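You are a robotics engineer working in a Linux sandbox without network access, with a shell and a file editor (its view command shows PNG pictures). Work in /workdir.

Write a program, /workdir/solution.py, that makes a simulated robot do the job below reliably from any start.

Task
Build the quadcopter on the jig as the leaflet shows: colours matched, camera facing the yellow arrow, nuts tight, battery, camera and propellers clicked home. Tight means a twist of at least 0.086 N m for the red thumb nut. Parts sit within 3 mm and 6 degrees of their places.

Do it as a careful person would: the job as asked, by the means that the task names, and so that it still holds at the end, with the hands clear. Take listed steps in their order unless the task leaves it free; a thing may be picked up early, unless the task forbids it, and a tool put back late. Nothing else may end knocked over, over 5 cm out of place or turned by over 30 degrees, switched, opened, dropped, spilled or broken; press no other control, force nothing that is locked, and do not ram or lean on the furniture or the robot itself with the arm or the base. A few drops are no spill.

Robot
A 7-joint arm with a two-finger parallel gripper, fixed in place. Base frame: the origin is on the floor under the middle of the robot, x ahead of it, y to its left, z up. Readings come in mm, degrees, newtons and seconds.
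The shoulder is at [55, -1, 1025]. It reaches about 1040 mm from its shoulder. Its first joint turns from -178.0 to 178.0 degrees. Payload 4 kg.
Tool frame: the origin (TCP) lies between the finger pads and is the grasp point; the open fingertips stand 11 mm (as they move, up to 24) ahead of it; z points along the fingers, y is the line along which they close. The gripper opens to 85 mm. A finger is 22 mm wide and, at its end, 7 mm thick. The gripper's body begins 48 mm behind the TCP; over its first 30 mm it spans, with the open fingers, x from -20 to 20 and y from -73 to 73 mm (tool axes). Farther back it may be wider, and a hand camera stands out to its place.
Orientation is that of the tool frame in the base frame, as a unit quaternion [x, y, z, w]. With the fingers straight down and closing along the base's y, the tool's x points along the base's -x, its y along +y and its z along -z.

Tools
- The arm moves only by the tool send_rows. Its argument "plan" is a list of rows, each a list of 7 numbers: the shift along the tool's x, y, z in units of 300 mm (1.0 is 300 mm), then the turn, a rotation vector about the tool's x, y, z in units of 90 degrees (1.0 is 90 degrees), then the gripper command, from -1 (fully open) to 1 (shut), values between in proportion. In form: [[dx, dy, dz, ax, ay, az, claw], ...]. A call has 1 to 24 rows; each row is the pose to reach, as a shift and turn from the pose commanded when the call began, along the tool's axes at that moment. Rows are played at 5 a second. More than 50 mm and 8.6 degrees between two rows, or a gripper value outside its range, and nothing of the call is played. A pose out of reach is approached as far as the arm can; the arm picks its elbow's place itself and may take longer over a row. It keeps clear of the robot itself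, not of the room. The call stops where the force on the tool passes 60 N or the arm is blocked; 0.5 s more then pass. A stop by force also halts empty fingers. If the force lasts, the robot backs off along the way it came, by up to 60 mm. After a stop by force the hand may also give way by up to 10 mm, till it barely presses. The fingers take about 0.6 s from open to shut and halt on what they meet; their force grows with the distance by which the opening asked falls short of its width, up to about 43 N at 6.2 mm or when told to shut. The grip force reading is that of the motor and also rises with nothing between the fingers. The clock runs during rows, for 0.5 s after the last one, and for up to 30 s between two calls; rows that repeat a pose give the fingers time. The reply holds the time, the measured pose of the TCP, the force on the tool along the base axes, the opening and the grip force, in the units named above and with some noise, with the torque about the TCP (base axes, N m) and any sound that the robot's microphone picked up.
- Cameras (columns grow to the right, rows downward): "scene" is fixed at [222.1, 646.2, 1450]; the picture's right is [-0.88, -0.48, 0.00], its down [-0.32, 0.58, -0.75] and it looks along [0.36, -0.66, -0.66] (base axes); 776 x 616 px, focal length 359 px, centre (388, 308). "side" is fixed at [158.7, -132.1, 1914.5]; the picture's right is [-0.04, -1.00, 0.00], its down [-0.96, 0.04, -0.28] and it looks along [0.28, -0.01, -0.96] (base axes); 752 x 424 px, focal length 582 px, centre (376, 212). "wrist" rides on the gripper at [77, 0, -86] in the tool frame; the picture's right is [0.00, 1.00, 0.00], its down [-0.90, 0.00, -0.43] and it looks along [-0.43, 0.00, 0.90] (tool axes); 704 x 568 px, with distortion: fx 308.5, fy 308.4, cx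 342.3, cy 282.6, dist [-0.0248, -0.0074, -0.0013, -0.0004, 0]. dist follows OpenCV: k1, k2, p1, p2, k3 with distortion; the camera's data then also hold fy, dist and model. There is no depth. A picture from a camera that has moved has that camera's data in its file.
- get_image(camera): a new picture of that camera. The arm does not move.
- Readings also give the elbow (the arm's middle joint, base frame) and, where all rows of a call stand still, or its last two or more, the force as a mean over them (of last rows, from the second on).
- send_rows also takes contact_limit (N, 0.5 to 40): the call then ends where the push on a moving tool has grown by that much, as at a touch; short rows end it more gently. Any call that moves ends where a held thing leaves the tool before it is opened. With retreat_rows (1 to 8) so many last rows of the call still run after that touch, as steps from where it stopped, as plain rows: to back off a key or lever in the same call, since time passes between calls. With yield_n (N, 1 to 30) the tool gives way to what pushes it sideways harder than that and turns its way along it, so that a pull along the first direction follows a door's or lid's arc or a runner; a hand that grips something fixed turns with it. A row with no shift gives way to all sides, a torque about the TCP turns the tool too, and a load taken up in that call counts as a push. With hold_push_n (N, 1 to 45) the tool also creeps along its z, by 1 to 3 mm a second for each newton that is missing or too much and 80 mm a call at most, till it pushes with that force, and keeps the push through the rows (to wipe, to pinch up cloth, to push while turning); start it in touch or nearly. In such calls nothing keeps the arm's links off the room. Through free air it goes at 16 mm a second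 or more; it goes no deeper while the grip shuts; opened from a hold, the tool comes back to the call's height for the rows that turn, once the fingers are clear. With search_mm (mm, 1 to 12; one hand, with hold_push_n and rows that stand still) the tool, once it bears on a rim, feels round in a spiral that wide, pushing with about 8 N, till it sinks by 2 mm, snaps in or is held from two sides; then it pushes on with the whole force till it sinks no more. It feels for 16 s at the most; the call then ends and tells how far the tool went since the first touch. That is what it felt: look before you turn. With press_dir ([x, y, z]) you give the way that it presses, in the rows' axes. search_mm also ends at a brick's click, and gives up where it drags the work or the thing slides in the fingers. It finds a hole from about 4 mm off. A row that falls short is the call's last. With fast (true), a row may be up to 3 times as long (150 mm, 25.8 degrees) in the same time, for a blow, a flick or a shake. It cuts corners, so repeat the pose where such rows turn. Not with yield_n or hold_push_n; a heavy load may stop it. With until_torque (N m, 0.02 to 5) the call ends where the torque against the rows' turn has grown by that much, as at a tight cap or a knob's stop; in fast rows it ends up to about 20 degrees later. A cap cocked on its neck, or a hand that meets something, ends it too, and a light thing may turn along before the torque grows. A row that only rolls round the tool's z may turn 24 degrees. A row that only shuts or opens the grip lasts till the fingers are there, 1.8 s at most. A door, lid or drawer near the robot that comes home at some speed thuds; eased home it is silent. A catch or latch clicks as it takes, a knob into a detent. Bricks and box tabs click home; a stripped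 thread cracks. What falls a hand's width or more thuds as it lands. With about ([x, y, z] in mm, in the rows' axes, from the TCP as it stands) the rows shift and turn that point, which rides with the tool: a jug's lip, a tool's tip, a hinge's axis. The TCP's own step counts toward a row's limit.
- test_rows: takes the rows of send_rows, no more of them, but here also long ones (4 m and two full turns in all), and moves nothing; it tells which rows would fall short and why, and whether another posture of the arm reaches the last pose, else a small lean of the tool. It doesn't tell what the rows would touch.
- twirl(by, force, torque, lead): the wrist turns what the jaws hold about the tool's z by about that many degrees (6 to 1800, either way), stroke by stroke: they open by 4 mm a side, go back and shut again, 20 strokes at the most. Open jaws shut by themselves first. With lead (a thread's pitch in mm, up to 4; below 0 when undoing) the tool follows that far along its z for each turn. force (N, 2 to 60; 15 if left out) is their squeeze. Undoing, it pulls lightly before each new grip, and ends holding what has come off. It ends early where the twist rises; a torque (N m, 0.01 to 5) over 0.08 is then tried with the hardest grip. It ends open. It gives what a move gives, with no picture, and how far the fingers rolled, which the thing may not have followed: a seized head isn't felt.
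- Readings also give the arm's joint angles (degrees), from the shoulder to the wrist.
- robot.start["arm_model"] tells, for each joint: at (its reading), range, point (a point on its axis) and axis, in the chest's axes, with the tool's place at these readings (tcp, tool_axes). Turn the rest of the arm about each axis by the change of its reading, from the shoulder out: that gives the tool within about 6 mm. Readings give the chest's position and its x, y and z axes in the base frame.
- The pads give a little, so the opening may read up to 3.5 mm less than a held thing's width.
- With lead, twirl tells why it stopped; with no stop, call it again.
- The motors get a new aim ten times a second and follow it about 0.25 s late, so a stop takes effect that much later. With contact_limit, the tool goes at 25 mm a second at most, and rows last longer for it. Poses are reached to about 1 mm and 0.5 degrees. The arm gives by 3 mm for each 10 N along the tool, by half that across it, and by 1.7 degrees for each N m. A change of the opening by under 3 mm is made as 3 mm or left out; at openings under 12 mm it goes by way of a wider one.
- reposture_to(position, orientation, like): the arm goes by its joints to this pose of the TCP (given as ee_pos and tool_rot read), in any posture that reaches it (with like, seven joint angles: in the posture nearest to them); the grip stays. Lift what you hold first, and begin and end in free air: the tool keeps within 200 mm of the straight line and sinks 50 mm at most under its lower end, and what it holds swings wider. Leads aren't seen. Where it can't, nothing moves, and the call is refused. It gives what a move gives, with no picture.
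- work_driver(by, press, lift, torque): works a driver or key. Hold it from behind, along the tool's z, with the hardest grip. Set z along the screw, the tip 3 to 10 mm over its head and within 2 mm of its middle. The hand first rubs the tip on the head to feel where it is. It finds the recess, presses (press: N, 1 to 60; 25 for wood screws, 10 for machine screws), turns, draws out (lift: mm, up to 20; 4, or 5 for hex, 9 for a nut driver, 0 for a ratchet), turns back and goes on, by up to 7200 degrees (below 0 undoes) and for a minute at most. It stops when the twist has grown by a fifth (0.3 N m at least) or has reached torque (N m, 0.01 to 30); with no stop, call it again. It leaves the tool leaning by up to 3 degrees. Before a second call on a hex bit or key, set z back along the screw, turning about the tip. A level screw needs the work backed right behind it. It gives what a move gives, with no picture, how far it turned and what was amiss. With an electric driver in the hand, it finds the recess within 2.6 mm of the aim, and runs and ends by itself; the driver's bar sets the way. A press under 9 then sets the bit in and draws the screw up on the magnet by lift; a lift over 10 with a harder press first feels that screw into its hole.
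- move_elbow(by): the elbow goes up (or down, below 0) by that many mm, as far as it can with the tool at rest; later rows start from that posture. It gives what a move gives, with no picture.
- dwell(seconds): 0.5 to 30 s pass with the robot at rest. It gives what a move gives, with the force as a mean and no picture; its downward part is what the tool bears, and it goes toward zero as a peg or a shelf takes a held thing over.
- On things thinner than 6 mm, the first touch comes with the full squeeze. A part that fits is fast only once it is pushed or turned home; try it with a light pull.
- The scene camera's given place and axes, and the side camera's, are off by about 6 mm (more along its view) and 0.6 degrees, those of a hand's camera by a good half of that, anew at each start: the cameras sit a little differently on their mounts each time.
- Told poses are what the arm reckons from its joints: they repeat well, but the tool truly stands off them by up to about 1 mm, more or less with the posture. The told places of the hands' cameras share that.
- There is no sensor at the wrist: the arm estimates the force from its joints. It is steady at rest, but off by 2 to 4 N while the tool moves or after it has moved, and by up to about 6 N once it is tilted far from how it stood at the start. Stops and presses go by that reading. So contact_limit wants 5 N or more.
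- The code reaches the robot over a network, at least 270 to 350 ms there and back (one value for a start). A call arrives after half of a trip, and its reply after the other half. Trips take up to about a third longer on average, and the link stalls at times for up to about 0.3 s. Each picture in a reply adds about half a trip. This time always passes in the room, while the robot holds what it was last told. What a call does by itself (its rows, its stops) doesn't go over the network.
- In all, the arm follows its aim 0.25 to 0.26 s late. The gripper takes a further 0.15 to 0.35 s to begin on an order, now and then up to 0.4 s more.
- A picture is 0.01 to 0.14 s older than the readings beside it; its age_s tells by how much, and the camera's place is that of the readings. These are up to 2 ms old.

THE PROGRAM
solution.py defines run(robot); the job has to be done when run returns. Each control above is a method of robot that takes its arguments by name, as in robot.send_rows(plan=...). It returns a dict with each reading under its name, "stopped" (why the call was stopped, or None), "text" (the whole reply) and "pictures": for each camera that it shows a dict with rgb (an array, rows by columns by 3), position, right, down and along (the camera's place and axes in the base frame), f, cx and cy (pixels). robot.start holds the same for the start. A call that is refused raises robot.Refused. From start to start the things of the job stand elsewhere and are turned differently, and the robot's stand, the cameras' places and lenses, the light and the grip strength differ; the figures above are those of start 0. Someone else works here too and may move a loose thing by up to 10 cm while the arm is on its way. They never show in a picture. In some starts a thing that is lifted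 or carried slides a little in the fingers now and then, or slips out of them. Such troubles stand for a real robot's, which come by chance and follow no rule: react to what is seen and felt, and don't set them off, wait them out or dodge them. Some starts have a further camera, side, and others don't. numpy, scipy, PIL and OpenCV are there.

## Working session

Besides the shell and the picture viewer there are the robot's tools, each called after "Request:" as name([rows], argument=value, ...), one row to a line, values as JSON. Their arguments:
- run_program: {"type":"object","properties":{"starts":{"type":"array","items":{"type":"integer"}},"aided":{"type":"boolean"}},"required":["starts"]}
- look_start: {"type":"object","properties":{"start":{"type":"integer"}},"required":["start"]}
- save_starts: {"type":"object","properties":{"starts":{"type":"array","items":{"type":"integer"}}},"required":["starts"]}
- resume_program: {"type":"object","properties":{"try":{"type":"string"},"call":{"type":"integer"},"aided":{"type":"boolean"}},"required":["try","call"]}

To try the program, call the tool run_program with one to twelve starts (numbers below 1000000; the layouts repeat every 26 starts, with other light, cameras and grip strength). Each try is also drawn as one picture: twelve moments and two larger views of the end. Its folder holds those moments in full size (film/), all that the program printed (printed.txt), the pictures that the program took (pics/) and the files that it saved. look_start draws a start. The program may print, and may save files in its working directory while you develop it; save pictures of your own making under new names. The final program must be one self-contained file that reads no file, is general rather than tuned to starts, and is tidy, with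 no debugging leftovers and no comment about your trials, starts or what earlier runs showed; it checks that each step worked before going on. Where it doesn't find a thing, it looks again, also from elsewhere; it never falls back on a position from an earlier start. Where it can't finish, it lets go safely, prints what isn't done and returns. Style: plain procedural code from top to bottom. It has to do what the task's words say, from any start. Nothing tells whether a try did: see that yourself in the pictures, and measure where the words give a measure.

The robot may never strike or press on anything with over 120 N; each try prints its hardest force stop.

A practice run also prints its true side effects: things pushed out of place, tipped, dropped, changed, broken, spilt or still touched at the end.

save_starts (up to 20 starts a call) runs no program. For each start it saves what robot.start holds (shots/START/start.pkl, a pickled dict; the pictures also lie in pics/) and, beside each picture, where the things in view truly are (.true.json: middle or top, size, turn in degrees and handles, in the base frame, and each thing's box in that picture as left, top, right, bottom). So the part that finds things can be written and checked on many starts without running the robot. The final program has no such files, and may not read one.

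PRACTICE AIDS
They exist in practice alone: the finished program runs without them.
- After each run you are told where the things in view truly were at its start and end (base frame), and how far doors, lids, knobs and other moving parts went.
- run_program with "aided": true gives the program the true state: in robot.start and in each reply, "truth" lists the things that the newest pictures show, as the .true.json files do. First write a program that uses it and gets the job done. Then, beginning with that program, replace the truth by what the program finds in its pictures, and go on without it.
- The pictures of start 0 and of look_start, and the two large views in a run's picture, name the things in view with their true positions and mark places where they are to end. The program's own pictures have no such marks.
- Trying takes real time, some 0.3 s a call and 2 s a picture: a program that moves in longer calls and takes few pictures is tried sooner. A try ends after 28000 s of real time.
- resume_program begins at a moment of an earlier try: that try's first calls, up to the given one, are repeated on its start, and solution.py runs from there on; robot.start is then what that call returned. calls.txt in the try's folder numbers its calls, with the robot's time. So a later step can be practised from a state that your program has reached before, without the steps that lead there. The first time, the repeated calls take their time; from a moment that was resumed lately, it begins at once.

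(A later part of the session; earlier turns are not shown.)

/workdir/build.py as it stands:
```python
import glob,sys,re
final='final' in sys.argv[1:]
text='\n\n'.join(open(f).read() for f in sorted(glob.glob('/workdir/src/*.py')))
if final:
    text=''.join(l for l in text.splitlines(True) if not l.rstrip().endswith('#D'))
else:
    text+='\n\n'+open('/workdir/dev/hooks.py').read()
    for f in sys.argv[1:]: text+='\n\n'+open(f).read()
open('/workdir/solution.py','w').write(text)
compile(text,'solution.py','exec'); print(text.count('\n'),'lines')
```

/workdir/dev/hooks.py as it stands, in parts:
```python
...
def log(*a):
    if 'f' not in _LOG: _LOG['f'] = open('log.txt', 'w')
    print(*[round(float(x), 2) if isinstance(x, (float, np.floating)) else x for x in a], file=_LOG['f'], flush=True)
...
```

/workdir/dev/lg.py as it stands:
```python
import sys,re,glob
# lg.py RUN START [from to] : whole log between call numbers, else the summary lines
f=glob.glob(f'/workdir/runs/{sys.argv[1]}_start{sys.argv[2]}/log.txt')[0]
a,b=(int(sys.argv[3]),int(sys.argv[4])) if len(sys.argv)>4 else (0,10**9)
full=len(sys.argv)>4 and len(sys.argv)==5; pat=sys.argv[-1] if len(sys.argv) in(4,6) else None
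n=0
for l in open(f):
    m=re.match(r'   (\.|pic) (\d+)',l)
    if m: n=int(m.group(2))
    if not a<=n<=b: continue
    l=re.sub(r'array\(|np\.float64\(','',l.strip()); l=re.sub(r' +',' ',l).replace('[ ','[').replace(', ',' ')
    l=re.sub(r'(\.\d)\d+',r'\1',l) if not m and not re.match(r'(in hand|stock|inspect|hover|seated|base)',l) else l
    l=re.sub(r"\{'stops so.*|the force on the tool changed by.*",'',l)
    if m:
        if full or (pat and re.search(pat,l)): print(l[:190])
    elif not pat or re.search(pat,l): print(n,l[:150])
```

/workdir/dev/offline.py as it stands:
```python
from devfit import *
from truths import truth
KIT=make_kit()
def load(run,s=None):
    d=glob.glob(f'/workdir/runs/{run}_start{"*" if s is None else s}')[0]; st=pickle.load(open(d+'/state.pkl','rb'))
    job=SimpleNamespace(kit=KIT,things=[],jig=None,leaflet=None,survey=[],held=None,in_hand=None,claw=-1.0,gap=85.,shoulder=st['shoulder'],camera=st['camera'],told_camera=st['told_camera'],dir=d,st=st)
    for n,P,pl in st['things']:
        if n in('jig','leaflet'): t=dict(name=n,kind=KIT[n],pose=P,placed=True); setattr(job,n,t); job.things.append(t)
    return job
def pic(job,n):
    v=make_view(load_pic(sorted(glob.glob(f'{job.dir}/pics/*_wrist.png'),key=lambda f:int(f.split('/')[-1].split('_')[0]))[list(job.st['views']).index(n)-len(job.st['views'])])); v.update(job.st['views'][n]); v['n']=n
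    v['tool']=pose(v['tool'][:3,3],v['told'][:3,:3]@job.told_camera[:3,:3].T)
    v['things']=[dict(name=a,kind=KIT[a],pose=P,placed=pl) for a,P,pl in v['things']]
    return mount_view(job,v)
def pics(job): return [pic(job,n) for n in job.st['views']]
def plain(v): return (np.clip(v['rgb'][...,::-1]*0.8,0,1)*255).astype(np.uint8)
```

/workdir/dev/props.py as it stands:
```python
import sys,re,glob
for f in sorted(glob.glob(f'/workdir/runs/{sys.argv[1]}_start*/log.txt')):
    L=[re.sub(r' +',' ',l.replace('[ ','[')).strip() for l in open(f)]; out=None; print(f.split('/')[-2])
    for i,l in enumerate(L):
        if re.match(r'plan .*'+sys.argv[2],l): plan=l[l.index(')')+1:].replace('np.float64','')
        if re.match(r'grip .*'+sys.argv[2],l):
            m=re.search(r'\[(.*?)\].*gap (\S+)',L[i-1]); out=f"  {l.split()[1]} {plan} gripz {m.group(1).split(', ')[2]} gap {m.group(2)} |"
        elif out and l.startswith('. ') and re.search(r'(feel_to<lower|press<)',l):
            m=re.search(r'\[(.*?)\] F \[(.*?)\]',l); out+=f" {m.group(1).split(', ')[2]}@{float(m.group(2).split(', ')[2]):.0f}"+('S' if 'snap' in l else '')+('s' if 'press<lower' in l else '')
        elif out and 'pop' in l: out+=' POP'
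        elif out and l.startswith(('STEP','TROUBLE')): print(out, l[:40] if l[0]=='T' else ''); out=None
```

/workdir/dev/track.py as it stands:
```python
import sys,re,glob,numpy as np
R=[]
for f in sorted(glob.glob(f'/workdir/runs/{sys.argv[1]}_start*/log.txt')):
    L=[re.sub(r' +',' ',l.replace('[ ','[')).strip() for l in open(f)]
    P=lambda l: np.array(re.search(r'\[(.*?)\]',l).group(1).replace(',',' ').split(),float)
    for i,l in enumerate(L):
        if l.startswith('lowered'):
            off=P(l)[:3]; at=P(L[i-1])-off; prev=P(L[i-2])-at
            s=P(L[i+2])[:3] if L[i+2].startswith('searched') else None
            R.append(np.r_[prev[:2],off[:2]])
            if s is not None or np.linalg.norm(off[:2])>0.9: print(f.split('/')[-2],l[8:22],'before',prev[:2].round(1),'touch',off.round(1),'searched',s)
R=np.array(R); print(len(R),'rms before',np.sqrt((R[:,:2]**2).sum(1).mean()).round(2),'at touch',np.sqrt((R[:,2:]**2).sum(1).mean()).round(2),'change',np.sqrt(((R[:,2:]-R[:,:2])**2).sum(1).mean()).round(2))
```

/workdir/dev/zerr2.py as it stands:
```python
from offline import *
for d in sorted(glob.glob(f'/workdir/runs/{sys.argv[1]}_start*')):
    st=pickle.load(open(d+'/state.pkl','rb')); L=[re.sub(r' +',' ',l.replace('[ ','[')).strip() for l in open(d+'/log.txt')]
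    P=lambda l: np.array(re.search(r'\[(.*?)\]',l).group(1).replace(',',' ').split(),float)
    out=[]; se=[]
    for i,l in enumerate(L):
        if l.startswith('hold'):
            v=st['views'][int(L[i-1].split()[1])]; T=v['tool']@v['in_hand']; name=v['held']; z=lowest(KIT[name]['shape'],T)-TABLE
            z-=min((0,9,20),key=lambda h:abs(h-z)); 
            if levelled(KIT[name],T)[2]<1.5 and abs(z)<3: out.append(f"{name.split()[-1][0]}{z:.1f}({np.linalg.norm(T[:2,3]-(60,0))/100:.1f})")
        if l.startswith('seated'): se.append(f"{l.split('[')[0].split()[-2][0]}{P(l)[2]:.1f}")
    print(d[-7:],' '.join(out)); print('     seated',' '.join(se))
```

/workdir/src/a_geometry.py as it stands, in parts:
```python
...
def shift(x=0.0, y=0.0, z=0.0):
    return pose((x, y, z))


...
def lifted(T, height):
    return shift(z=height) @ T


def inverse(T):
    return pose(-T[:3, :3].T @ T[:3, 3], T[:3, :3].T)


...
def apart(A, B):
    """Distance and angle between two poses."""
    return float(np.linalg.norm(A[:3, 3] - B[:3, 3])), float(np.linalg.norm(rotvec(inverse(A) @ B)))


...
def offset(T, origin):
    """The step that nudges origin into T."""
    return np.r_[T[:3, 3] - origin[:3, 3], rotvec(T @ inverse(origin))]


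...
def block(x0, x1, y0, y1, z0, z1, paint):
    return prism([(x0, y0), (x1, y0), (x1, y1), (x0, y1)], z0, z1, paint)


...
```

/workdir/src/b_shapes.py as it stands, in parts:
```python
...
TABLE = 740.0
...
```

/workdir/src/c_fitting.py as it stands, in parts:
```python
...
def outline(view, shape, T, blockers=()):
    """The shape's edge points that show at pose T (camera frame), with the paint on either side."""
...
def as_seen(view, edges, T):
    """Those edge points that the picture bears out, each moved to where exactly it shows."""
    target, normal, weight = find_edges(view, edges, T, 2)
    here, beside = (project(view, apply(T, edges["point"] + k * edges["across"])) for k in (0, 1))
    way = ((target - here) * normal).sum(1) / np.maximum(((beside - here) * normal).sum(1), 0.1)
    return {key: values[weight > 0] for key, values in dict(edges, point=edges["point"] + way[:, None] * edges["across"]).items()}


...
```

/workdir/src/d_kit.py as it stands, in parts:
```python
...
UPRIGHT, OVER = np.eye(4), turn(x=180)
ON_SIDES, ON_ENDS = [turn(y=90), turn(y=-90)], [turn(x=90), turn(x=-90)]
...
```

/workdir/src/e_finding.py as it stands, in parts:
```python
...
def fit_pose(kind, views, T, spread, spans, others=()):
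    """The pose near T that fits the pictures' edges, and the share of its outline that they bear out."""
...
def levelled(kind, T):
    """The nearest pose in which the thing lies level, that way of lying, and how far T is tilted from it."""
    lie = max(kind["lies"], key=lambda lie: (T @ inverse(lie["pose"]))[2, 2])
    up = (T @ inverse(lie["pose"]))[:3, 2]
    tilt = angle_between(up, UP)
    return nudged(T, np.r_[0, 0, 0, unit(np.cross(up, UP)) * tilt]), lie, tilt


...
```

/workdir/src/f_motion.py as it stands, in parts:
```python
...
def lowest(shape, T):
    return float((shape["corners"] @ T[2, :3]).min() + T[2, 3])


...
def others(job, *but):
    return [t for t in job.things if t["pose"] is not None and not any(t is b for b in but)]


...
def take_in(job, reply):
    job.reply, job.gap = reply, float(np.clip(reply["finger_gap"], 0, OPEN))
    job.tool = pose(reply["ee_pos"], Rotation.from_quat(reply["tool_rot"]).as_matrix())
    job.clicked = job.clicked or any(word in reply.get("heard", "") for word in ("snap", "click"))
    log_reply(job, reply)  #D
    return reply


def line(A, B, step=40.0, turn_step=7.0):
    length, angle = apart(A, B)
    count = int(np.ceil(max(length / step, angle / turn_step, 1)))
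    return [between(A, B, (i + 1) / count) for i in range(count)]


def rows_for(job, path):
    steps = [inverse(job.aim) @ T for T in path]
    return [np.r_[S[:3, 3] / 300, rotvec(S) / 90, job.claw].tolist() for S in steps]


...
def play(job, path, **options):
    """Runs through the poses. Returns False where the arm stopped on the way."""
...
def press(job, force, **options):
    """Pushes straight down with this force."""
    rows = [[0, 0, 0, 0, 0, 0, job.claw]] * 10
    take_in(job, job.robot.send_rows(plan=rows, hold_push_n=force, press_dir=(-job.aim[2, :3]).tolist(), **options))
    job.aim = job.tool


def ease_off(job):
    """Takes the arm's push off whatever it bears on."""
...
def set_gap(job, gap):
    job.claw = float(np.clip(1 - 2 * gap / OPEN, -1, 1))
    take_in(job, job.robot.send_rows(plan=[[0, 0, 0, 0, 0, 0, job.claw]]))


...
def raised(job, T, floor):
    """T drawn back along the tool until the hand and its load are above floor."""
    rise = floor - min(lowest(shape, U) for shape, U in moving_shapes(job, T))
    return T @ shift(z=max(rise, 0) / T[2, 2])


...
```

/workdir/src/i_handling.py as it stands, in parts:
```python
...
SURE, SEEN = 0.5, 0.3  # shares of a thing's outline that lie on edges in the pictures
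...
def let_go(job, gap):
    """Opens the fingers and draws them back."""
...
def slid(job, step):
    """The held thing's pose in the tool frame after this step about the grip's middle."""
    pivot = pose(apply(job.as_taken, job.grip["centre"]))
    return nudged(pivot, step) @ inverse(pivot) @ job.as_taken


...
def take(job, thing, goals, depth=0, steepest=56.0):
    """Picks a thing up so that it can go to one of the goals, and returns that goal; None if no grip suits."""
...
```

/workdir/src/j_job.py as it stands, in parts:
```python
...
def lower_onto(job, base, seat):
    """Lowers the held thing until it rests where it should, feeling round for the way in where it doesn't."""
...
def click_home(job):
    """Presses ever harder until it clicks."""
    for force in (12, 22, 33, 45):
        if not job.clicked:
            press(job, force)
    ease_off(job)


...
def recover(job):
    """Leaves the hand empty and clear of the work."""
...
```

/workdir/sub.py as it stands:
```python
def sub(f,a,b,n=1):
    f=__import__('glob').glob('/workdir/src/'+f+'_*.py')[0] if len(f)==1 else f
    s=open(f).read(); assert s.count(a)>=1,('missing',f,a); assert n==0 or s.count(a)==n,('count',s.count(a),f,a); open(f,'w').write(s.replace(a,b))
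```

```bash
cd /workdir && cat > /tmp/e3.py <<'EOF'
from sub import sub
sub('b','block(-119, 119, -119, 119, -9, 0, "wood")','block(-119, 119, -119, 119, -9.7, 0, "wood")')
sub('j','("plate", 0, shift(z=10))','("plate", 0, shift(z=10.35))')
sub('d','180, [OVER], (0, 9, 18),','180, [OVER], (0, 9, 17),')
sub('d','360, [OVER], (0, 9, 18),','360, [OVER], (0, 9, 17),')
sub('d','[OVER, ON_SIDES[0]], (0, 9),','[OVER, ON_SIDES[0]], (0, 8.6),')
sub('d','14.1, 0, 4, 7, skews','14.1, 0, 4, 6.5, skews')
# known heights
sub('e','''def locate(kind''','''def settle(kind, views, T, others, heights):
    """A thing that lies level at about one of these heights is taken to lie just there."""
    level, _, tilt = levelled(kind, T)
    rise = min((TABLE + height - lowest(kind["shape"], level) for height in heights), key=abs)
    if tilt > 2.5 or abs(rise) > 2.3:
        return T
    return fit_pose(kind, views, lifted(level, rise), (1, 1, 0.005, 0.01, 0.01, 1), (4, 2, 2), others)[0]


def locate(kind''')
sub('i','''    here, support = fit_pose(kind, [view], T, (1, 1, 0.2, 0.05, 0.05, 1), (5, 3, 2), rest)
''','''    T = settle(kind, thing["views"] + [view], T, rest, kind["heights"][:1 if thing["dropped"] else None])
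    here, support = fit_pose(kind, [view], T, (1, 1, 0.005, 0.01, 0.01, 1), (5, 3, 2), rest)
''')
sub('i','''    if support < SEEN or apart(here, thing["pose"])[0] > 3:
        thing["tried"].append(tuple(grip["centre"]))
''','''    thing["tried"].append(here @ taking)
    if support < SEEN or np.linalg.norm((here - thing["pose"])[:2, 3]) > 3:
''')
sub('i','''        thing["tried"].append(tuple(grip["centre"]))
''','',0)
sub('i','''        job.held["tried"].append(tuple(job.grip["centre"]))
''','')
sub('h','''    costs = [grip["cost"] + 4 * thing["tried"].count(tuple(grip["centre"])) for grip in grips] + leans[0] / 30 + leans[1:] / 12
''','''    again = sum((np.linalg.norm((tools[0] - T)[:, :3, 3], axis=1) < 20) & ((tools[0] * T)[:, :3, :3].sum(axis=(1, 2)) > 2.8)
                for T in thing["tried"])
    costs = np.array([grip["cost"] for grip in grips]) + 2.5 * again + leans[0] / 30 + leans[1:] / 12
''')
sub('i','''    if support > SEEN:
        job.in_hand = job.as_taken = slid(job, step)
    edges = outline(view, shape, camera @ job.in_hand)
    job.marks = as_seen(view, edges, camera @ job.in_hand) if edges else None
    log("hold", job.held["name"], support, step, edges and len(job.marks["point"]))  #D
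    if support < SEEN:
        let_go(job, job.grip["open"])
        raise RuntimeError("the part doesn't sit in the fingers as it should")
''','''    log("hold", job.held["name"], support, step)  #D
    if support < SEEN:
        let_go(job, job.grip["open"])
        raise RuntimeError("the part doesn't sit in the fingers as it should")
    job.in_hand = job.as_taken = slid(job, step)
    job.marks = as_seen(view, outline(view, shape, camera @ job.in_hand), camera @ job.in_hand)
''')
# clicks, easing off
sub('f','''    job.clicked = job.clicked or any(word in reply.get("heard", "") for word in ("snap", "click"))
''','''    heard = reply.get("heard", "")
    job.clicked = (job.clicked or "snap" in heard or "click" in heard) and "pop" not in heard
''')
sub('f','''def ease_off(job):
    """Takes the arm's push off whatever it bears on."""
    for _ in range(5):
        push = job.reply["contact_force"][2]
        if push > 3:
            job.aim = job.tool
            take_in(job, job.robot.send_rows(plan=rows_for(job, [lifted(job.aim, min(0.5 * push, 30))] * 4)))
    job.aim = job.tool
''','''def ease_off(job, left=4.0):
    """Lowers the arm's push on whatever it bears on to what may be left, in steps too small to turn it into a pull."""
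    for _ in range(8):
        job.aim, push = job.tool, job.reply["contact_force"][2]
        if push > left:
            take_in(job, job.robot.send_rows(plan=rows_for(job, [lifted(job.aim, 0.3 * (push - left) + 1)] * 3)))
    job.aim = job.tool
''')
sub('i','''    if job.held:
        job.held["pose"] = job.tool @ job.in_hand
        job.held = None
    set_gap(job, gap)
''','''    ease_off(job, 11.0)
    if job.held:
        job.held["pose"] = job.tool @ job.in_hand
        job.held = None
    set_gap(job, gap)
    ease_off(job)
''')
sub('i','''    ease_off(job)
    let_go(job, job.grip["open"])
''','''    let_go(job, job.grip["open"])
''')
sub('j','''            press(job, force)
    ease_off(job)
''','''            press(job, force)
''')
sub('j','''        if thing["kind"]["proud"]:
            click_home(job)
            fast = job.clicked
        ease_off(job)
        let_go(job, job.grip["open"])
''','''        if thing["kind"]["proud"]:
            click_home(job)
        let_go(job, job.grip["open"])
        fast = job.clicked or not thing["kind"]["proud"]
''')
sub('j','''    job.held, nut["pose"] = None, goal
    set_gap(job, 28)
''','''    ease_off(job)
    job.held, nut["pose"] = None, goal
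    set_gap(job, 28)
''')
# line-up anchored on the jig
sub('j','''    blockers = others(job, base, job.held) + [dict(job.held, pose=view["tool"] @ job.in_hand)]
    B, support = fit_pose(base["kind"], [view], base["pose"], (0.5, 0.5, 0.02, 0.005, 0.005, 0.1), (6, 4, 2, 2), blockers)
    log("base", base["name"], support, offset(B, base["pose"]))  #D
    if support < 0.15:
        raise RuntimeError(f"the {base['name']} isn't seen in its place")
    return B @ seat @ inverse(job.in_hand)
''','''    error, held = UPRIGHT, dict(job.held, pose=view["tool"] @ job.in_hand)
    for thing in [job.jig] + [base] * (base["name"] in ("plate", "deck")):
        T, support = fit_pose(thing["kind"], [view], error @ thing["pose"], (0.4, 0.4, 0.02, 0.005, 0.005, 0.02), (5, 3, 2),
                              others(job, thing, job.held) + [held])
        log("base", thing["name"], support, offset(T, error @ thing["pose"]))  #D
        if support > SEEN + 0.1:
            error = T @ inverse(thing["pose"])
    return error @ base["pose"] @ seat @ inverse(job.in_hand)
''')
sub('j','''        if job.tool[2, 3] - at[2, 3] > kind["proud"] + 2.2 and not job.clicked:''','''        if job.tool[2, 3] - at[2, 3] > kind["proud"] + 2 and not job.clicked:''')
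sub('j','''job.tool[2, 3] - at[2, 3] < kind["proud"] + 3:''','''job.tool[2, 3] - at[2, 3] < min((kind["proud"] + kind["entry"]) / 2, kind["proud"] + 4):''')
sub('j','''.split()[-1] in ("plate", "arm", "deck")]''','''.split()[-1] in ("jig", "plate", "arm", "deck")]''')
sub('j','''    goal = take(job, thing, [base["pose"] @ seat @ T for T in turns], 0, 21.0 if name == "nut" else 56.0)
''','''    goal = take(job, thing, [lifted(base["pose"] @ seat @ T, -SINK) for T in turns], 0, 21.0 if name == "nut" else 56.0)
''')
sub('j','''    lower_onto(job, base, inverse(base["pose"]) @ goal)
''','''    goal = lifted(goal, SINK)
    lower_onto(job, base, inverse(base["pose"]) @ goal)
''')
sub('j','''PITCH = 0.8  # mm, the studs' thread
''','''PITCH = 0.8  # mm, the studs' thread
SINK = 0.8  # mm that the fingers may have to go lower than reckoned
''')
sub('j','''            play(job, line(job.aim, raised(job, job.aim, TABLE + 60)))''','''            play(job, line(job.aim, raised(job, job.aim, TABLE + height)))''')
sub('j','def recover(job):','def recover(job, height):')
sub('j','''            recover(job)
''','''            recover(job, 60)
''')
sub('j','''    recover(job)
''','''    recover(job, 180)
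''')
sub('d','''ASIDES)], 9, 4.2)''','''ASIDES)], 9, 4.5)''')
EOF
python /tmp/e3.py && python build.py && grep -n "search" runs/018_start*/log.txt | grep "press<" | sed -E 's/.*stopped in row//' | cut -c1-200 | sort | uniq -c; python - <<'EOF'
import sys; sys.path.insert(0,'/workdir/dev')
import re
for s in (26,27,41,50):
    L=open(f'/workdir/runs/018_start{s}/log.txt').read().splitlines()
    for i,l in enumerate(L):
        if l.startswith('searched'): print(L[i-1][L[i-1].index(' q ')+35:][:330])
EOF
```

```text
1612 lines
opped in row 10: it sank and bears again, or is held from two sides; the commanded pose is now the measured one {'the tool went since the first touch': [-2.1, 1.3, -4.2]}
ped in row 10: it sank and bears again, or is held from two sides; the commanded pose is now the measured one {'the tool went since the first touch': [-1.0, -1.7, -0.4]}
ped in row 10: it sank and bears again, or is held from two sides; the commanded pose is now the measured one {'the tool went since the first touch': [-1.6, -0.4, -4.2]}
topped in row 10: it sank and bears again, or is held from two sides; the commanded pose is now the measured one {'the tool went since the first touch': [-1.4, 2.8, -11.1]}
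the tool went since the first touch': [-2.2, 0.2, -0.7]}
```

Request:
run_program(starts=[32,34,35,36,37,42,48,51])

```text
start 32: the program ran to its end; ended at 1630 s after 553 calls; force stops 0; side effects: none; picture: runs/019_start32/film.png
truly, at the start (base frame, mm): studded bottom plate middle [516.0, 62.0, 764.0], turned -119.0 degrees; green motor arm middle [235.0, 299.0, 758.0], turned -21.0 degrees; orange motor arm middle [358.0, 481.0, 758.0], turned 128.0 degrees; green motor arm middle [326.0, 423.0, 758.0], turned 141.0 degrees; orange motor arm middle [248.0, 403.0, 758.0], turned 148.0 degrees; top deck middle [647.0, 176.0, 749.0], turned 144.0 degrees; red thumb nut middle [514.0, 573.0, 747.0], turned -32.0 degrees; red thumb nut middle [58.0, 439.0, 747.0], turned 148.0 degrees; red thumb nut middle [558.0, 669.0, 747.0], turned 167.0 degrees; red thumb nut middle [303.0, 656.0, 747.0], turned 169.0 degrees; blue flight battery middle [439.0, 516.0, 753.0], turned -52.0 degrees; white nose camera middle [521.0, 432.0, 750.0], turned 22.0 degrees; green two-blade propeller middle [697.0, -11.0, 764.0], turned -64.0 degrees; orange two-blade propeller middle [751.0, 10.0, 764.0], turned -71.0 degrees; green two-blade propeller middle [859.0, 52.0, 764.0], turned -66.0 degrees; orange two-blade propeller middle [805.0, 31.0, 764.0], turned -73.0 degrees
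truly, at the end (base frame, mm): studded bottom plate middle [464.0, 259.0, 770.0], turned -46.0 degrees; green motor arm middle [539.0, 259.0, 781.0], turned 0.0 degrees; orange motor arm middle [463.0, 183.0, 781.0], turned -90.0 degrees; green motor arm middle [388.0, 258.0, 781.0], turned -179.0 degrees; orange motor arm middle [463.0, 334.0, 781.0], turned 91.0 degrees; top deck middle [463.0, 259.0, 774.0], turned -46.0 degrees; red thumb nut middle [421.0, 259.0, 778.0], turned -84.0 degrees; red thumb nut middle [464.0, 301.0, 778.0], turned 70.0 degrees; red thumb nut middle [463.0, 216.0, 778.0], turned -122.0 degrees; red thumb nut middle [506.0, 258.0, 778.0], turned 121.0 degrees; blue flight battery middle [472.0, 267.0, 785.0], turned -46.0 degrees; white nose camera middle [421.0, 217.0, 786.0], turned -46.0 degrees; green two-blade propeller middle [344.0, 258.0, 791.0], turned -1.0 degrees; orange two-blade propeller middle [463.0, 139.0, 791.0], turned 92.0 degrees; green two-blade propeller middle [583.0, 258.0, 791.0], turned -1.0 degrees; orange two-blade propeller middle [463.0, 378.0, 791.0], turned 93.0 degrees
Trying again: no grip on the green propeller
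The quadcopter is built.

start 34: the program ran to its end; ended at 1713 s after 598 calls; force stops 0; side effects: none; picture: runs/019_start34/film.png
truly, at the start (base frame, mm): studded bottom plate middle [585.0, 72.0, 764.0], turned 124.0 degrees; green motor arm middle [291.0, 338.0, 758.0], turned 156.0 degrees; orange motor arm middle [517.0, 473.0, 758.0], turned 43.0 degrees; green motor arm middle [395.0, 194.0, 758.0], turned 141.0 degrees; orange motor arm middle [488.0, 672.0, 758.0], turned -56.0 degrees; top deck middle [716.0, 282.0, 760.0], turned 52.0 degrees; red thumb nut middle [436.0, 360.0, 747.0], turned 113.0 degrees; red thumb nut middle [129.0, 410.0, 747.0], turned -163.0 degrees; red thumb nut middle [340.0, 415.0, 747.0], turned 57.0 degrees; red thumb nut middle [378.0, 432.0, 747.0], turned -111.0 degrees; blue flight battery middle [218.0, 568.0, 753.0], turned -20.0 degrees; white nose camera middle [153.0, 509.0, 750.0], turned -83.0 degrees; green two-blade propeller middle [773.0, -9.0, 764.0], turned -42.0 degrees; orange two-blade propeller middle [815.0, 31.0, 764.0], turned -49.0 degrees; green two-blade propeller middle [898.0, 112.0, 764.0], turned -44.0 degrees; orange two-blade propeller middle [856.0, 72.0, 764.0], turned -51.0 degrees
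truly, at the end (base frame, mm): studded bottom plate middle [534.0, 258.0, 770.0], turned 135.0 degrees; green motor arm middle [610.0, 258.0, 781.0], turned 0.0 degrees; orange motor arm middle [534.0, 183.0, 781.0], turned -90.0 degrees; green motor arm middle [458.0, 258.0, 781.0], turned 179.0 degrees; orange motor arm middle [534.0, 334.0, 781.0], turned 90.0 degrees; top deck middle [535.0, 259.0, 774.0], turned -45.0 degrees; red thumb nut middle [492.0, 258.0, 778.0], turned 98.0 degrees; red thumb nut middle [534.0, 300.0, 778.0], turned 123.0 degrees; red thumb nut middle [577.0, 258.0, 778.0], turned 20.0 degrees; red thumb nut middle [534.0, 216.0, 778.0], turned 138.0 degrees; blue flight battery middle [543.0, 267.0, 785.0], turned -45.0 degrees; white nose camera middle [493.0, 217.0, 786.0], turned -45.0 degrees; green two-blade propeller middle [414.0, 259.0, 791.0], turned -2.0 degrees; orange two-blade propeller middle [534.0, 138.0, 791.0], turned 92.0 degrees; green two-blade propeller middle [655.0, 258.0, 791.0], turned 0.0 degrees; orange two-blade propeller middle [534.0, 378.0, 791.0], turned -87.0 degrees
Trying again: the green arm has slid in the fingers
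Trying again: the orange arm slipped out of the fingers
Trying again: the part doesn't sit in the fingers as it should
The quadcopter is built.

start 35: the program ran to its end; ended at 2998 s after 1173 calls; force stops 0; side effects: none; picture: runs/019_start35/film.png
truly, at the start (base frame, mm): studded bottom plate middle [565.0, 53.0, 764.0], turned -138.0 degrees; green motor arm middle [135.0, 426.0, 758.0], turned -43.0 degrees; orange motor arm middle [485.0, 609.0, 758.0], turned 22.0 degrees; green motor arm middle [528.0, 494.0, 758.0], turned -73.0 degrees; orange motor arm middle [218.0, 573.0, 758.0], turned -134.0 degrees; top deck middle [719.0, 171.0, 759.0], turned 36.0 degrees; red thumb nut middle [367.0, 211.0, 747.0], turned 141.0 degrees; red thumb nut middle [302.0, 423.0, 747.0], turned -179.0 degrees; red thumb nut middle [346.0, 599.0, 747.0], turned -114.0 degrees; red thumb nut middle [263.0, 392.0, 747.0], turned 58.0 degrees; blue flight battery middle [460.0, 408.0, 753.0], turned -166.0 degrees; white nose camera middle [601.0, 415.0, 750.0], turned 87.0 degrees; green two-blade propeller middle [695.0, -51.0, 764.0], turned -55.0 degrees; orange two-blade propeller middle [745.0, -21.0, 764.0], turned -62.0 degrees; green two-blade propeller middle [845.0, 39.0, 764.0], turned -57.0 degrees; orange two-blade propeller middle [795.0, 9.0, 764.0], turned -64.0 degrees
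truly, at the end (base frame, mm): studded bottom plate middle [519.0, 206.0, 772.0], turned -79.0 degrees; green motor arm middle [583.0, 164.0, 771.0], turned -33.0 degrees; orange motor arm middle [479.0, 143.0, 783.0], turned -123.0 degrees; green motor arm middle [459.0, 246.0, 796.0], turned 146.0 degrees; orange motor arm middle [562.0, 268.0, 784.0], turned 56.0 degrees; top deck middle [520.0, 206.0, 776.0], turned -80.0 degrees; red thumb nut middle [485.0, 229.0, 788.0], turned 34.0 degrees; red thumb nut middle [496.0, 170.0, 780.0], turned 18.0 degrees; red thumb nut middle [544.0, 241.0, 781.0], turned 166.0 degrees; red thumb nut middle [555.0, 182.0, 773.0], turned -65.0 degrees; blue flight battery middle [533.0, 203.0, 793.0], turned 36.0 degrees; white nose camera middle [464.0, 193.0, 795.0], turned -79.0 degrees; green two-blade propeller middle [424.0, 270.0, 813.0], turned -35.0 degrees; orange two-blade propeller middle [456.0, 105.0, 792.0], turned 58.0 degrees; green two-blade propeller middle [620.0, 139.0, 773.0], turned -34.0 degrees; orange two-blade propeller middle [795.0, 8.0, 764.0], turned -64.0 degrees
Trying again: the green arm has slid in the fingers
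Trying again: the deck slipped out of the fingers
Trying again: the arm stopped on its way: None
Trying again: the orange propeller has slid in the fingers
While letting go: the orange propeller slipped out of the fingers
Trying again: the green propeller slipped out of the fingers
Trying again: the green propeller slipped out of the fingers
Trying again: no grip on the nut
Trying again: no grip on the nut
Trying again: the nut slipped out of the fingers
Trying again: the part doesn't sit in the fingers as it should
Trying again: the nut isn't home
Trying again: the orange arm isn't where it was
Trying again: the orange arm isn't where it was
Trying again: the orange arm isn't where it was
Trying again: the orange arm isn't where it was
Trying again: the orange arm isn't where it was
Trying again: the orange arm isn't where it was
Trying again: the orange arm isn't where it was
Not done: the orange arm can't be fitted. Not fitted: green propeller, green propeller, orange propeller, orange propeller, orange arm, battery, nut, nut, nut, nut, deck, camera

start 36: the program ran to its end; ended at 804 s after 377 calls; force stops 0; side effects: none; picture: runs/019_start36/film.png
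truly, at the start (base frame, mm): studded bottom plate middle [364.0, -371.0, 763.0], turned -170.0 degrees; green motor arm middle [315.0, 27.0, 758.0], turned 95.0 degrees; orange motor arm middle [632.0, -280.0, 758.0], turned 106.0 degrees; green motor arm middle [424.0, 31.0, 758.0], turned -63.0 degrees; orange motor arm middle [516.0, 66.0, 758.0], turned 82.0 degrees; top deck middle [631.0, -527.0, 746.0], turned 174.0 degrees; red thumb nut middle [304.0, -151.0, 747.0], turned -160.0 degrees; red thumb nut middle [507.0, 318.0, 747.0], turned 120.0 degrees; red thumb nut middle [575.0, 119.0, 747.0], turned 179.0 degrees; red thumb nut middle [388.0, 226.0, 755.0], turned -153.0 degrees; blue flight battery middle [740.0, 77.0, 753.0], turned 57.0 degrees; white nose camera middle [649.0, -166.0, 750.0], turned 158.0 degrees; green two-blade propeller middle [347.0, -538.0, 764.0], turned -82.0 degrees; orange two-blade propeller middle [405.0, -534.0, 764.0], turned -89.0 degrees; green two-blade propeller middle [520.0, -525.0, 764.0], turned -84.0 degrees; orange two-blade propeller middle [463.0, -529.0, 764.0], turned -91.0 degrees
truly, at the end (base frame, mm): studded bottom plate middle [461.0, -195.0, 770.0], turned -90.0 degrees; green motor arm middle [514.0, -248.0, 781.0], turned -45.0 degrees; orange motor arm middle [407.0, -248.0, 781.0], turned -135.0 degrees; green motor arm middle [407.0, -142.0, 781.0], turned 135.0 degrees; orange motor arm middle [513.0, -141.0, 781.0], turned 46.0 degrees; top deck middle [461.0, -195.0, 774.0], turned -90.0 degrees; red thumb nut middle [431.0, -165.0, 778.0], turned 134.0 degrees; red thumb nut middle [507.0, 318.0, 747.0], turned 120.0 degrees; red thumb nut middle [602.0, -9.0, 747.0], turned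 111.0 degrees; red thumb nut middle [388.0, 226.0, 755.0], turned -153.0 degrees; blue flight battery middle [740.0, 77.0, 753.0], turned 57.0 degrees; white nose camera middle [649.0, -166.0, 750.0], turned 158.0 degrees; green two-blade propeller middle [347.0, -538.0, 764.0], turned -82.0 degrees; orange two-blade propeller middle [405.0, -534.0, 764.0], turned -89.0 degrees; green two-blade propeller middle [520.0, -525.0, 764.0], turned -84.0 degrees; orange two-blade propeller middle [463.0, -529.0, 764.0], turned -91.0 degrees
Trying again: the deck has slid in the fingers
Trying again: the nut slipped out of the fingers
Trying again: no free way
Trying again: no free way
Trying again: no free way
Trying again: no free way
Trying again: no free way
Trying again: no free way
Trying again: no free way
Trying again: no free way
Trying again: no free way
Trying again: no free way
Trying again: no free way
Not done: the nut can't be fitted. Not fitted: green propeller, green propeller, orange propeller, orange propeller, battery, nut, nut, nut, camera

start 37: the program ran to its end; ended at 1446 s after 449 calls; force stops 0; side effects: none; picture: runs/019_start37/film.png
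truly, at the start (base frame, mm): studded bottom plate middle [465.0, 132.0, 762.0], turned -169.0 degrees; green motor arm middle [301.0, 498.0, 758.0], turned 14.0 degrees; orange motor arm middle [199.0, 548.0, 758.0], turned -100.0 degrees; green motor arm middle [553.0, 448.0, 758.0], turned 150.0 degrees; orange motor arm middle [356.0, 676.0, 758.0], turned 110.0 degrees; top deck middle [661.0, 221.0, 763.0], turned -40.0 degrees; red thumb nut middle [267.0, 399.0, 747.0], turned 139.0 degrees; red thumb nut middle [196.0, 788.0, 747.0], turned 46.0 degrees; red thumb nut middle [125.0, 435.0, 747.0], turned -171.0 degrees; red thumb nut middle [60.0, 506.0, 747.0], turned 47.0 degrees; blue flight battery middle [460.0, 707.0, 753.0], turned 84.0 degrees; white nose camera middle [412.0, 564.0, 750.0], turned 93.0 degrees; green two-blade propeller middle [639.0, 61.0, 764.0], turned -73.0 degrees; orange two-blade propeller middle [695.0, 74.0, 764.0], turned -80.0 degrees; green two-blade propeller middle [808.0, 100.0, 764.0], turned -75.0 degrees; orange two-blade propeller middle [752.0, 87.0, 764.0], turned -82.0 degrees
truly, at the end (base frame, mm): studded bottom plate middle [428.0, 364.0, 770.0], turned 135.0 degrees; green motor arm middle [504.0, 365.0, 781.0], turned 0.0 degrees; orange motor arm middle [428.0, 289.0, 781.0], turned -90.0 degrees; green motor arm middle [352.0, 364.0, 781.0], turned 180.0 degrees; orange motor arm middle [427.0, 440.0, 781.0], turned 90.0 degrees; top deck middle [428.0, 365.0, 774.0], turned -44.0 degrees; red thumb nut middle [386.0, 364.0, 778.0], turned 120.0 degrees; red thumb nut middle [428.0, 407.0, 778.0], turned -31.0 degrees; red thumb nut middle [428.0, 322.0, 778.0], turned -156.0 degrees; red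 thumb nut middle [470.0, 365.0, 778.0], turned 1.0 degrees; blue flight battery middle [460.0, 707.0, 753.0], turned 84.0 degrees; white nose camera middle [412.0, 564.0, 750.0], turned 93.0 degrees; green two-blade propeller middle [639.0, 61.0, 764.0], turned -73.0 degrees; orange two-blade propeller middle [695.0, 74.0, 764.0], turned -80.0 degrees; green two-blade propeller middle [808.0, 100.0, 764.0], turned -75.0 degrees; orange two-blade propeller middle [752.0, 87.0, 764.0], turned -82.0 degrees
Trying again: the nut has moved
Trying again: there is no way to move the battery
Trying again: there is no way to move the battery
Trying again: there is no way to move the battery
Trying again: there is no way to move the battery
Trying again: there is no way to move the battery
Trying again: there is no way to move the battery
Trying again: there is no way to move the battery
Trying again: there is no way to move the battery
Trying again: there is no way to move the battery
Trying again: there is no way to move the battery
Trying again: there is no way to move the battery
Trying again: there is no way to move the battery
Trying again: there is no way to move the battery
Trying again: there is no way to move the battery
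Not done: the battery can't be fitted. Not fitted: green propeller, green propeller, orange propeller, orange propeller, battery, camera

start 42: the program ran to its end; ended at 1707 s after 604 calls; force stops 0; side effects: none; picture: runs/019_start42/film.png
truly, at the start (base frame, mm): studded bottom plate middle [553.0, 128.0, 764.0], turned -4.0 degrees; green motor arm middle [266.0, 382.0, 758.0], turned -24.0 degrees; orange motor arm middle [421.0, 482.0, 758.0], turned 111.0 degrees; green motor arm middle [144.0, 610.0, 758.0], turned -137.0 degrees; orange motor arm middle [300.0, 472.0, 758.0], turned 135.0 degrees; top deck middle [732.0, 300.0, 763.0], turned -30.0 degrees; red thumb nut middle [388.0, 586.0, 747.0], turned 80.0 degrees; red thumb nut middle [568.0, 567.0, 747.0], turned -155.0 degrees; red thumb nut middle [272.0, 691.0, 747.0], turned 151.0 degrees; red thumb nut middle [496.0, 256.0, 756.0], turned 6.0 degrees; blue flight battery middle [464.0, 766.0, 753.0], turned -126.0 degrees; white nose camera middle [330.0, 744.0, 750.0], turned 132.0 degrees; green two-blade propeller middle [704.0, -13.0, 764.0], turned -35.0 degrees; orange two-blade propeller middle [740.0, 32.0, 764.0], turned -42.0 degrees; green two-blade propeller middle [814.0, 122.0, 764.0], turned -37.0 degrees; orange two-blade propeller middle [777.0, 77.0, 764.0], turned -44.0 degrees
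truly, at the end (base frame, mm): studded bottom plate middle [534.0, 329.0, 770.0], turned 135.0 degrees; green motor arm middle [459.0, 329.0, 781.0], turned 179.0 degrees; orange motor arm middle [533.0, 254.0, 781.0], turned -90.0 degrees; green motor arm middle [610.0, 328.0, 781.0], turned 0.0 degrees; orange motor arm middle [534.0, 404.0, 781.0], turned 90.0 degrees; top deck middle [534.0, 329.0, 774.0], turned -45.0 degrees; red thumb nut middle [576.0, 329.0, 778.0], turned 28.0 degrees; red thumb nut middle [534.0, 287.0, 778.0], turned 91.0 degrees; red thumb nut middle [534.0, 371.0, 778.0], turned 90.0 degrees; red thumb nut middle [492.0, 329.0, 778.0], turned -105.0 degrees; blue flight battery middle [543.0, 338.0, 785.0], turned 135.0 degrees; white nose camera middle [492.0, 288.0, 786.0], turned -45.0 degrees; green two-blade propeller middle [655.0, 328.0, 791.0], turned -2.0 degrees; orange two-blade propeller middle [535.0, 448.0, 791.0], turned 91.0 degrees; green two-blade propeller middle [415.0, 330.0, 791.0], turned -1.0 degrees; orange two-blade propeller middle [533.0, 210.0, 791.0], turned 91.0 degrees
Trying again: the plate slipped out of the fingers
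Trying again: the battery has moved
The quadcopter is built.

start 48: the program ran to its end; ended at 1565 s after 533 calls; force stops 0; side effects: none; picture: runs/019_start48/film.png
truly, at the start (base frame, mm): studded bottom plate middle [464.0, 116.0, 763.0], turned -52.0 degrees; green motor arm middle [265.0, 351.0, 758.0], turned 128.0 degrees; orange motor arm middle [77.0, 639.0, 758.0], turned -6.0 degrees; green motor arm middle [569.0, 474.0, 758.0], turned 150.0 degrees; orange motor arm middle [357.0, 490.0, 758.0], turned -78.0 degrees; top deck middle [836.0, 195.0, 746.0], turned -133.0 degrees; red thumb nut middle [210.0, 684.0, 747.0], turned -120.0 degrees; red thumb nut middle [259.0, 469.0, 747.0], turned -33.0 degrees; red thumb nut middle [432.0, 653.0, 747.0], turned 141.0 degrees; red thumb nut middle [283.0, 674.0, 747.0], turned -173.0 degrees; blue flight battery middle [347.0, 643.0, 753.0], turned 46.0 degrees; white nose camera middle [214.0, 518.0, 750.0], turned -117.0 degrees; green two-blade propeller middle [632.0, 13.0, 764.0], turned -78.0 degrees; orange two-blade propeller middle [690.0, 21.0, 764.0], turned -85.0 degrees; green two-blade propeller middle [805.0, 38.0, 764.0], turned -80.0 degrees; orange two-blade propeller middle [747.0, 30.0, 764.0], turned -87.0 degrees
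truly, at the end (base frame, mm): studded bottom plate middle [464.0, 329.0, 770.0], turned -45.0 degrees; green motor arm middle [539.0, 329.0, 781.0], turned 0.0 degrees; orange motor arm middle [464.0, 405.0, 781.0], turned 90.0 degrees; green motor arm middle [388.0, 329.0, 781.0], turned 179.0 degrees; orange motor arm middle [463.0, 253.0, 781.0], turned -91.0 degrees; top deck middle [464.0, 329.0, 774.0], turned -45.0 degrees; red thumb nut middle [464.0, 372.0, 778.0], turned -174.0 degrees; red thumb nut middle [421.0, 329.0, 778.0], turned -140.0 degrees; red thumb nut middle [463.0, 287.0, 778.0], turned 159.0 degrees; red thumb nut middle [506.0, 329.0, 778.0], turned 139.0 degrees; blue flight battery middle [472.0, 337.0, 785.0], turned -45.0 degrees; white nose camera middle [422.0, 287.0, 786.0], turned -45.0 degrees; green two-blade propeller middle [344.0, 330.0, 791.0], turned -2.0 degrees; orange two-blade propeller middle [463.0, 209.0, 791.0], turned 91.0 degrees; green two-blade propeller middle [583.0, 329.0, 791.0], turned -1.0 degrees; orange two-blade propeller middle [463.0, 449.0, 791.0], turned -88.0 degrees
The quadcopter is built.

start 51: the program ran to its end; ended at 1493 s after 487 calls; force stops 0; side effects: none; picture: runs/019_start51/film.png
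truly, at the start (base frame, mm): studded bottom plate middle [536.0, 93.0, 762.0], turned -157.0 degrees; green motor arm middle [206.0, 305.0, 758.0], turned 144.0 degrees; orange motor arm middle [304.0, 355.0, 758.0], turned -45.0 degrees; green motor arm middle [383.0, 464.0, 758.0], turned 65.0 degrees; orange motor arm middle [347.0, 164.0, 758.0], turned -32.0 degrees; top deck middle [688.0, 167.0, 763.0], turned -40.0 degrees; red thumb nut middle [410.0, 652.0, 747.0], turned 150.0 degrees; red thumb nut middle [356.0, 579.0, 747.0], turned -116.0 degrees; red thumb nut middle [493.0, 546.0, 747.0], turned 167.0 degrees; red thumb nut middle [224.0, 477.0, 755.0], turned 15.0 degrees; blue flight battery middle [316.0, 610.0, 753.0], turned 142.0 degrees; white nose camera middle [546.0, 601.0, 750.0], turned 17.0 degrees; green two-blade propeller middle [712.0, -117.0, 764.0], turned -14.0 degrees; orange two-blade propeller middle [729.0, -62.0, 764.0], turned -21.0 degrees; green two-blade propeller middle [764.0, 48.0, 764.0], turned -16.0 degrees; orange two-blade propeller middle [747.0, -7.0, 764.0], turned -23.0 degrees
truly, at the end (base frame, mm): studded bottom plate middle [464.0, 258.0, 770.0], turned 135.0 degrees; green motor arm middle [539.0, 258.0, 781.0], turned 0.0 degrees; orange motor arm middle [463.0, 334.0, 781.0], turned 90.0 degrees; green motor arm middle [388.0, 258.0, 781.0], turned -179.0 degrees; orange motor arm middle [463.0, 183.0, 781.0], turned -90.0 degrees; top deck middle [464.0, 259.0, 774.0], turned -45.0 degrees; red thumb nut middle [464.0, 301.0, 778.0], turned 99.0 degrees; red thumb nut middle [506.0, 258.0, 778.0], turned -165.0 degrees; red thumb nut middle [421.0, 259.0, 778.0], turned 67.0 degrees;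 red thumb nut middle [463.0, 216.0, 778.0], turned -130.0 degrees; blue flight battery middle [473.0, 267.0, 785.0], turned 134.0 degrees; white nose camera middle [546.0, 601.0, 750.0], turned 17.0 degrees; green two-blade propeller middle [712.0, -117.0, 764.0], turned -14.0 degrees; orange two-blade propeller middle [729.0, -62.0, 764.0], turned -21.0 degrees; green two-blade propeller middle [764.0, 48.0, 764.0], turned -16.0 degrees; orange two-blade propeller middle [747.0, -7.0, 764.0], turned -23.0 degrees
Trying again: no grip on the green arm
Trying again: there is no way to move the camera
Trying again: there is no way to move the camera
Trying again: there is no way to move the camera
Trying again: there is no way to move the camera
Trying again: there is no way to move the camera
Trying again: there is no way to move the camera
Trying again: there is no way to move the camera
Trying again: there is no way to move the camera
Trying again: there is no way to move the camera
Trying again: there is no way to move the camera
Trying again: there is no way to move the camera
Trying again: there is no way to move the camera
Trying again: there is no way to move the camera
Trying again: there is no way to move the camera
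Not done: the camera can't be fitted. Not fitted: green propeller, green propeller, orange propeller, orange propeller, camera
```

```bash
cd /workdir && cp solution.py dev/solution_019.py
python dev/lg.py 019 35 'TROUBLE|STEP|^check' | cut -c1-100 | sed -n 1,45p; grep -c pop runs/019_*/log.txt
```

```text
68 STEP 1 plate (0 99)
85 TROUBLE the green arm has slid in the fingers
124 STEP 2 green arm (74 101)
150 STEP 3 orange arm (110 103)
175 STEP 4 green arm (144 104)
202 STEP 5 orange arm (179 105)
218 TROUBLE the deck slipped out of the fingers
250 STEP 6 deck (254 111)
287 STEP 7 nut (666 120)
324 STEP 8 nut (985 130)
360 STEP 9 nut (1297 134)
396 STEP 10 nut (1606 137)
428 STEP 11 battery (1677 139)
448 STEP 11 camera (1707 141)
482 STEP 12 camera (1788 144)
511 STEP 13 green propeller (1856 146)
542 STEP 14 orange propeller (1927 148)
568 TROUBLE the arm stopped on its way: None
574 check deck 0.3 0.3 [1.2 0.0 -0.2 0.0 0. 0.7]
590 TROUBLE the orange propeller has slid in the fingers
598 check plate 0.0 0.2 [-54.1 27.6 -19.7 0.0 -0.0 -107.8 ]
598 check green arm 0.0 0.1 [0.5 -0.4 -0.8 0.0 0. -0.3]
598 check orange arm 0.0 0.1 [-68. 107.3 3.4 0.0 0. 11.7]
598 check green arm 0.0 0.1 [-90.9 26.1 13.6 0.0 0. -7.1]
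598 check orange arm 0.0 0.1 [0.9 -0.1 -0.2 0.0 0. -3.7]
598 check deck 0.0 0.0 [0.5 -0.2 -0.3 0.0 0. 0.2]
598 check nut 0.0 0.6 [-6.6 19.2 -2.2 -0. 0.0 178.9]
624 TROUBLE the green propeller slipped out of the fingers
646 TROUBLE the green propeller slipped out of the fingers
660 TROUBLE no grip on the nut
666 check plate 0.0 0.1 [-2.3 1.8 0.5 0.0 0. 0.0]
666 check green arm 0.0 0.0 [1.1 -0.2 -0.6 0.0 0. 0.0]
666 check orange arm 0.0 0.0 [0.7 2.3 -0.5 0.0 0. 1.2]
666 check green arm 0.0 0.2 [-78.6 77.7 -3.9 0.7 -3.1 -23.3]
666 check orange arm 0.1 0.0 [2.3 -0.2 0.1 0.0 0. 5.4]
666 check deck 0.0 0.0 [-0.2 -0.0 0.4 0.0 0. 0.3 ]
679 TROUBLE no grip on the nut
685 check plate 0.0 0.1 [-1.9 1.2 0.9 0.0 0. -0.3]
685 check green arm 0.0 0.0 [0.1 0.1 -0.1 0.0 0. -0.2]
685 check orange arm 0.0 0.0 [-1.0 2.5 -0.5 0.0 0. -1.4]
685 check green arm 0.0 0.2 [-80.0 68.7 13.8 1.1 -4.7 -18.9]
685 check orange arm 0.0 0.0 [2.2 0.4 0.2 0.0 0. 5.7]
685 check deck 0.0 0.0 [-2.2 -2.4 1.9 0.0 0. 0.5]
701 TROUBLE the nut slipped out of the fingers
707 check plate 0.0 0.1 [-61.0 53.4 -9.6 0.0 -0. -61.2 ]
runs/019_start32/log.txt:0
runs/019_start34/log.txt:0
runs/019_start35/log.txt:1
runs/019_start36/log.txt:0
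runs/019_start37/log.txt:0
runs/019_start42/log.txt:0
runs/019_start48/log.txt:0
runs/019_start51/log.txt:0
```

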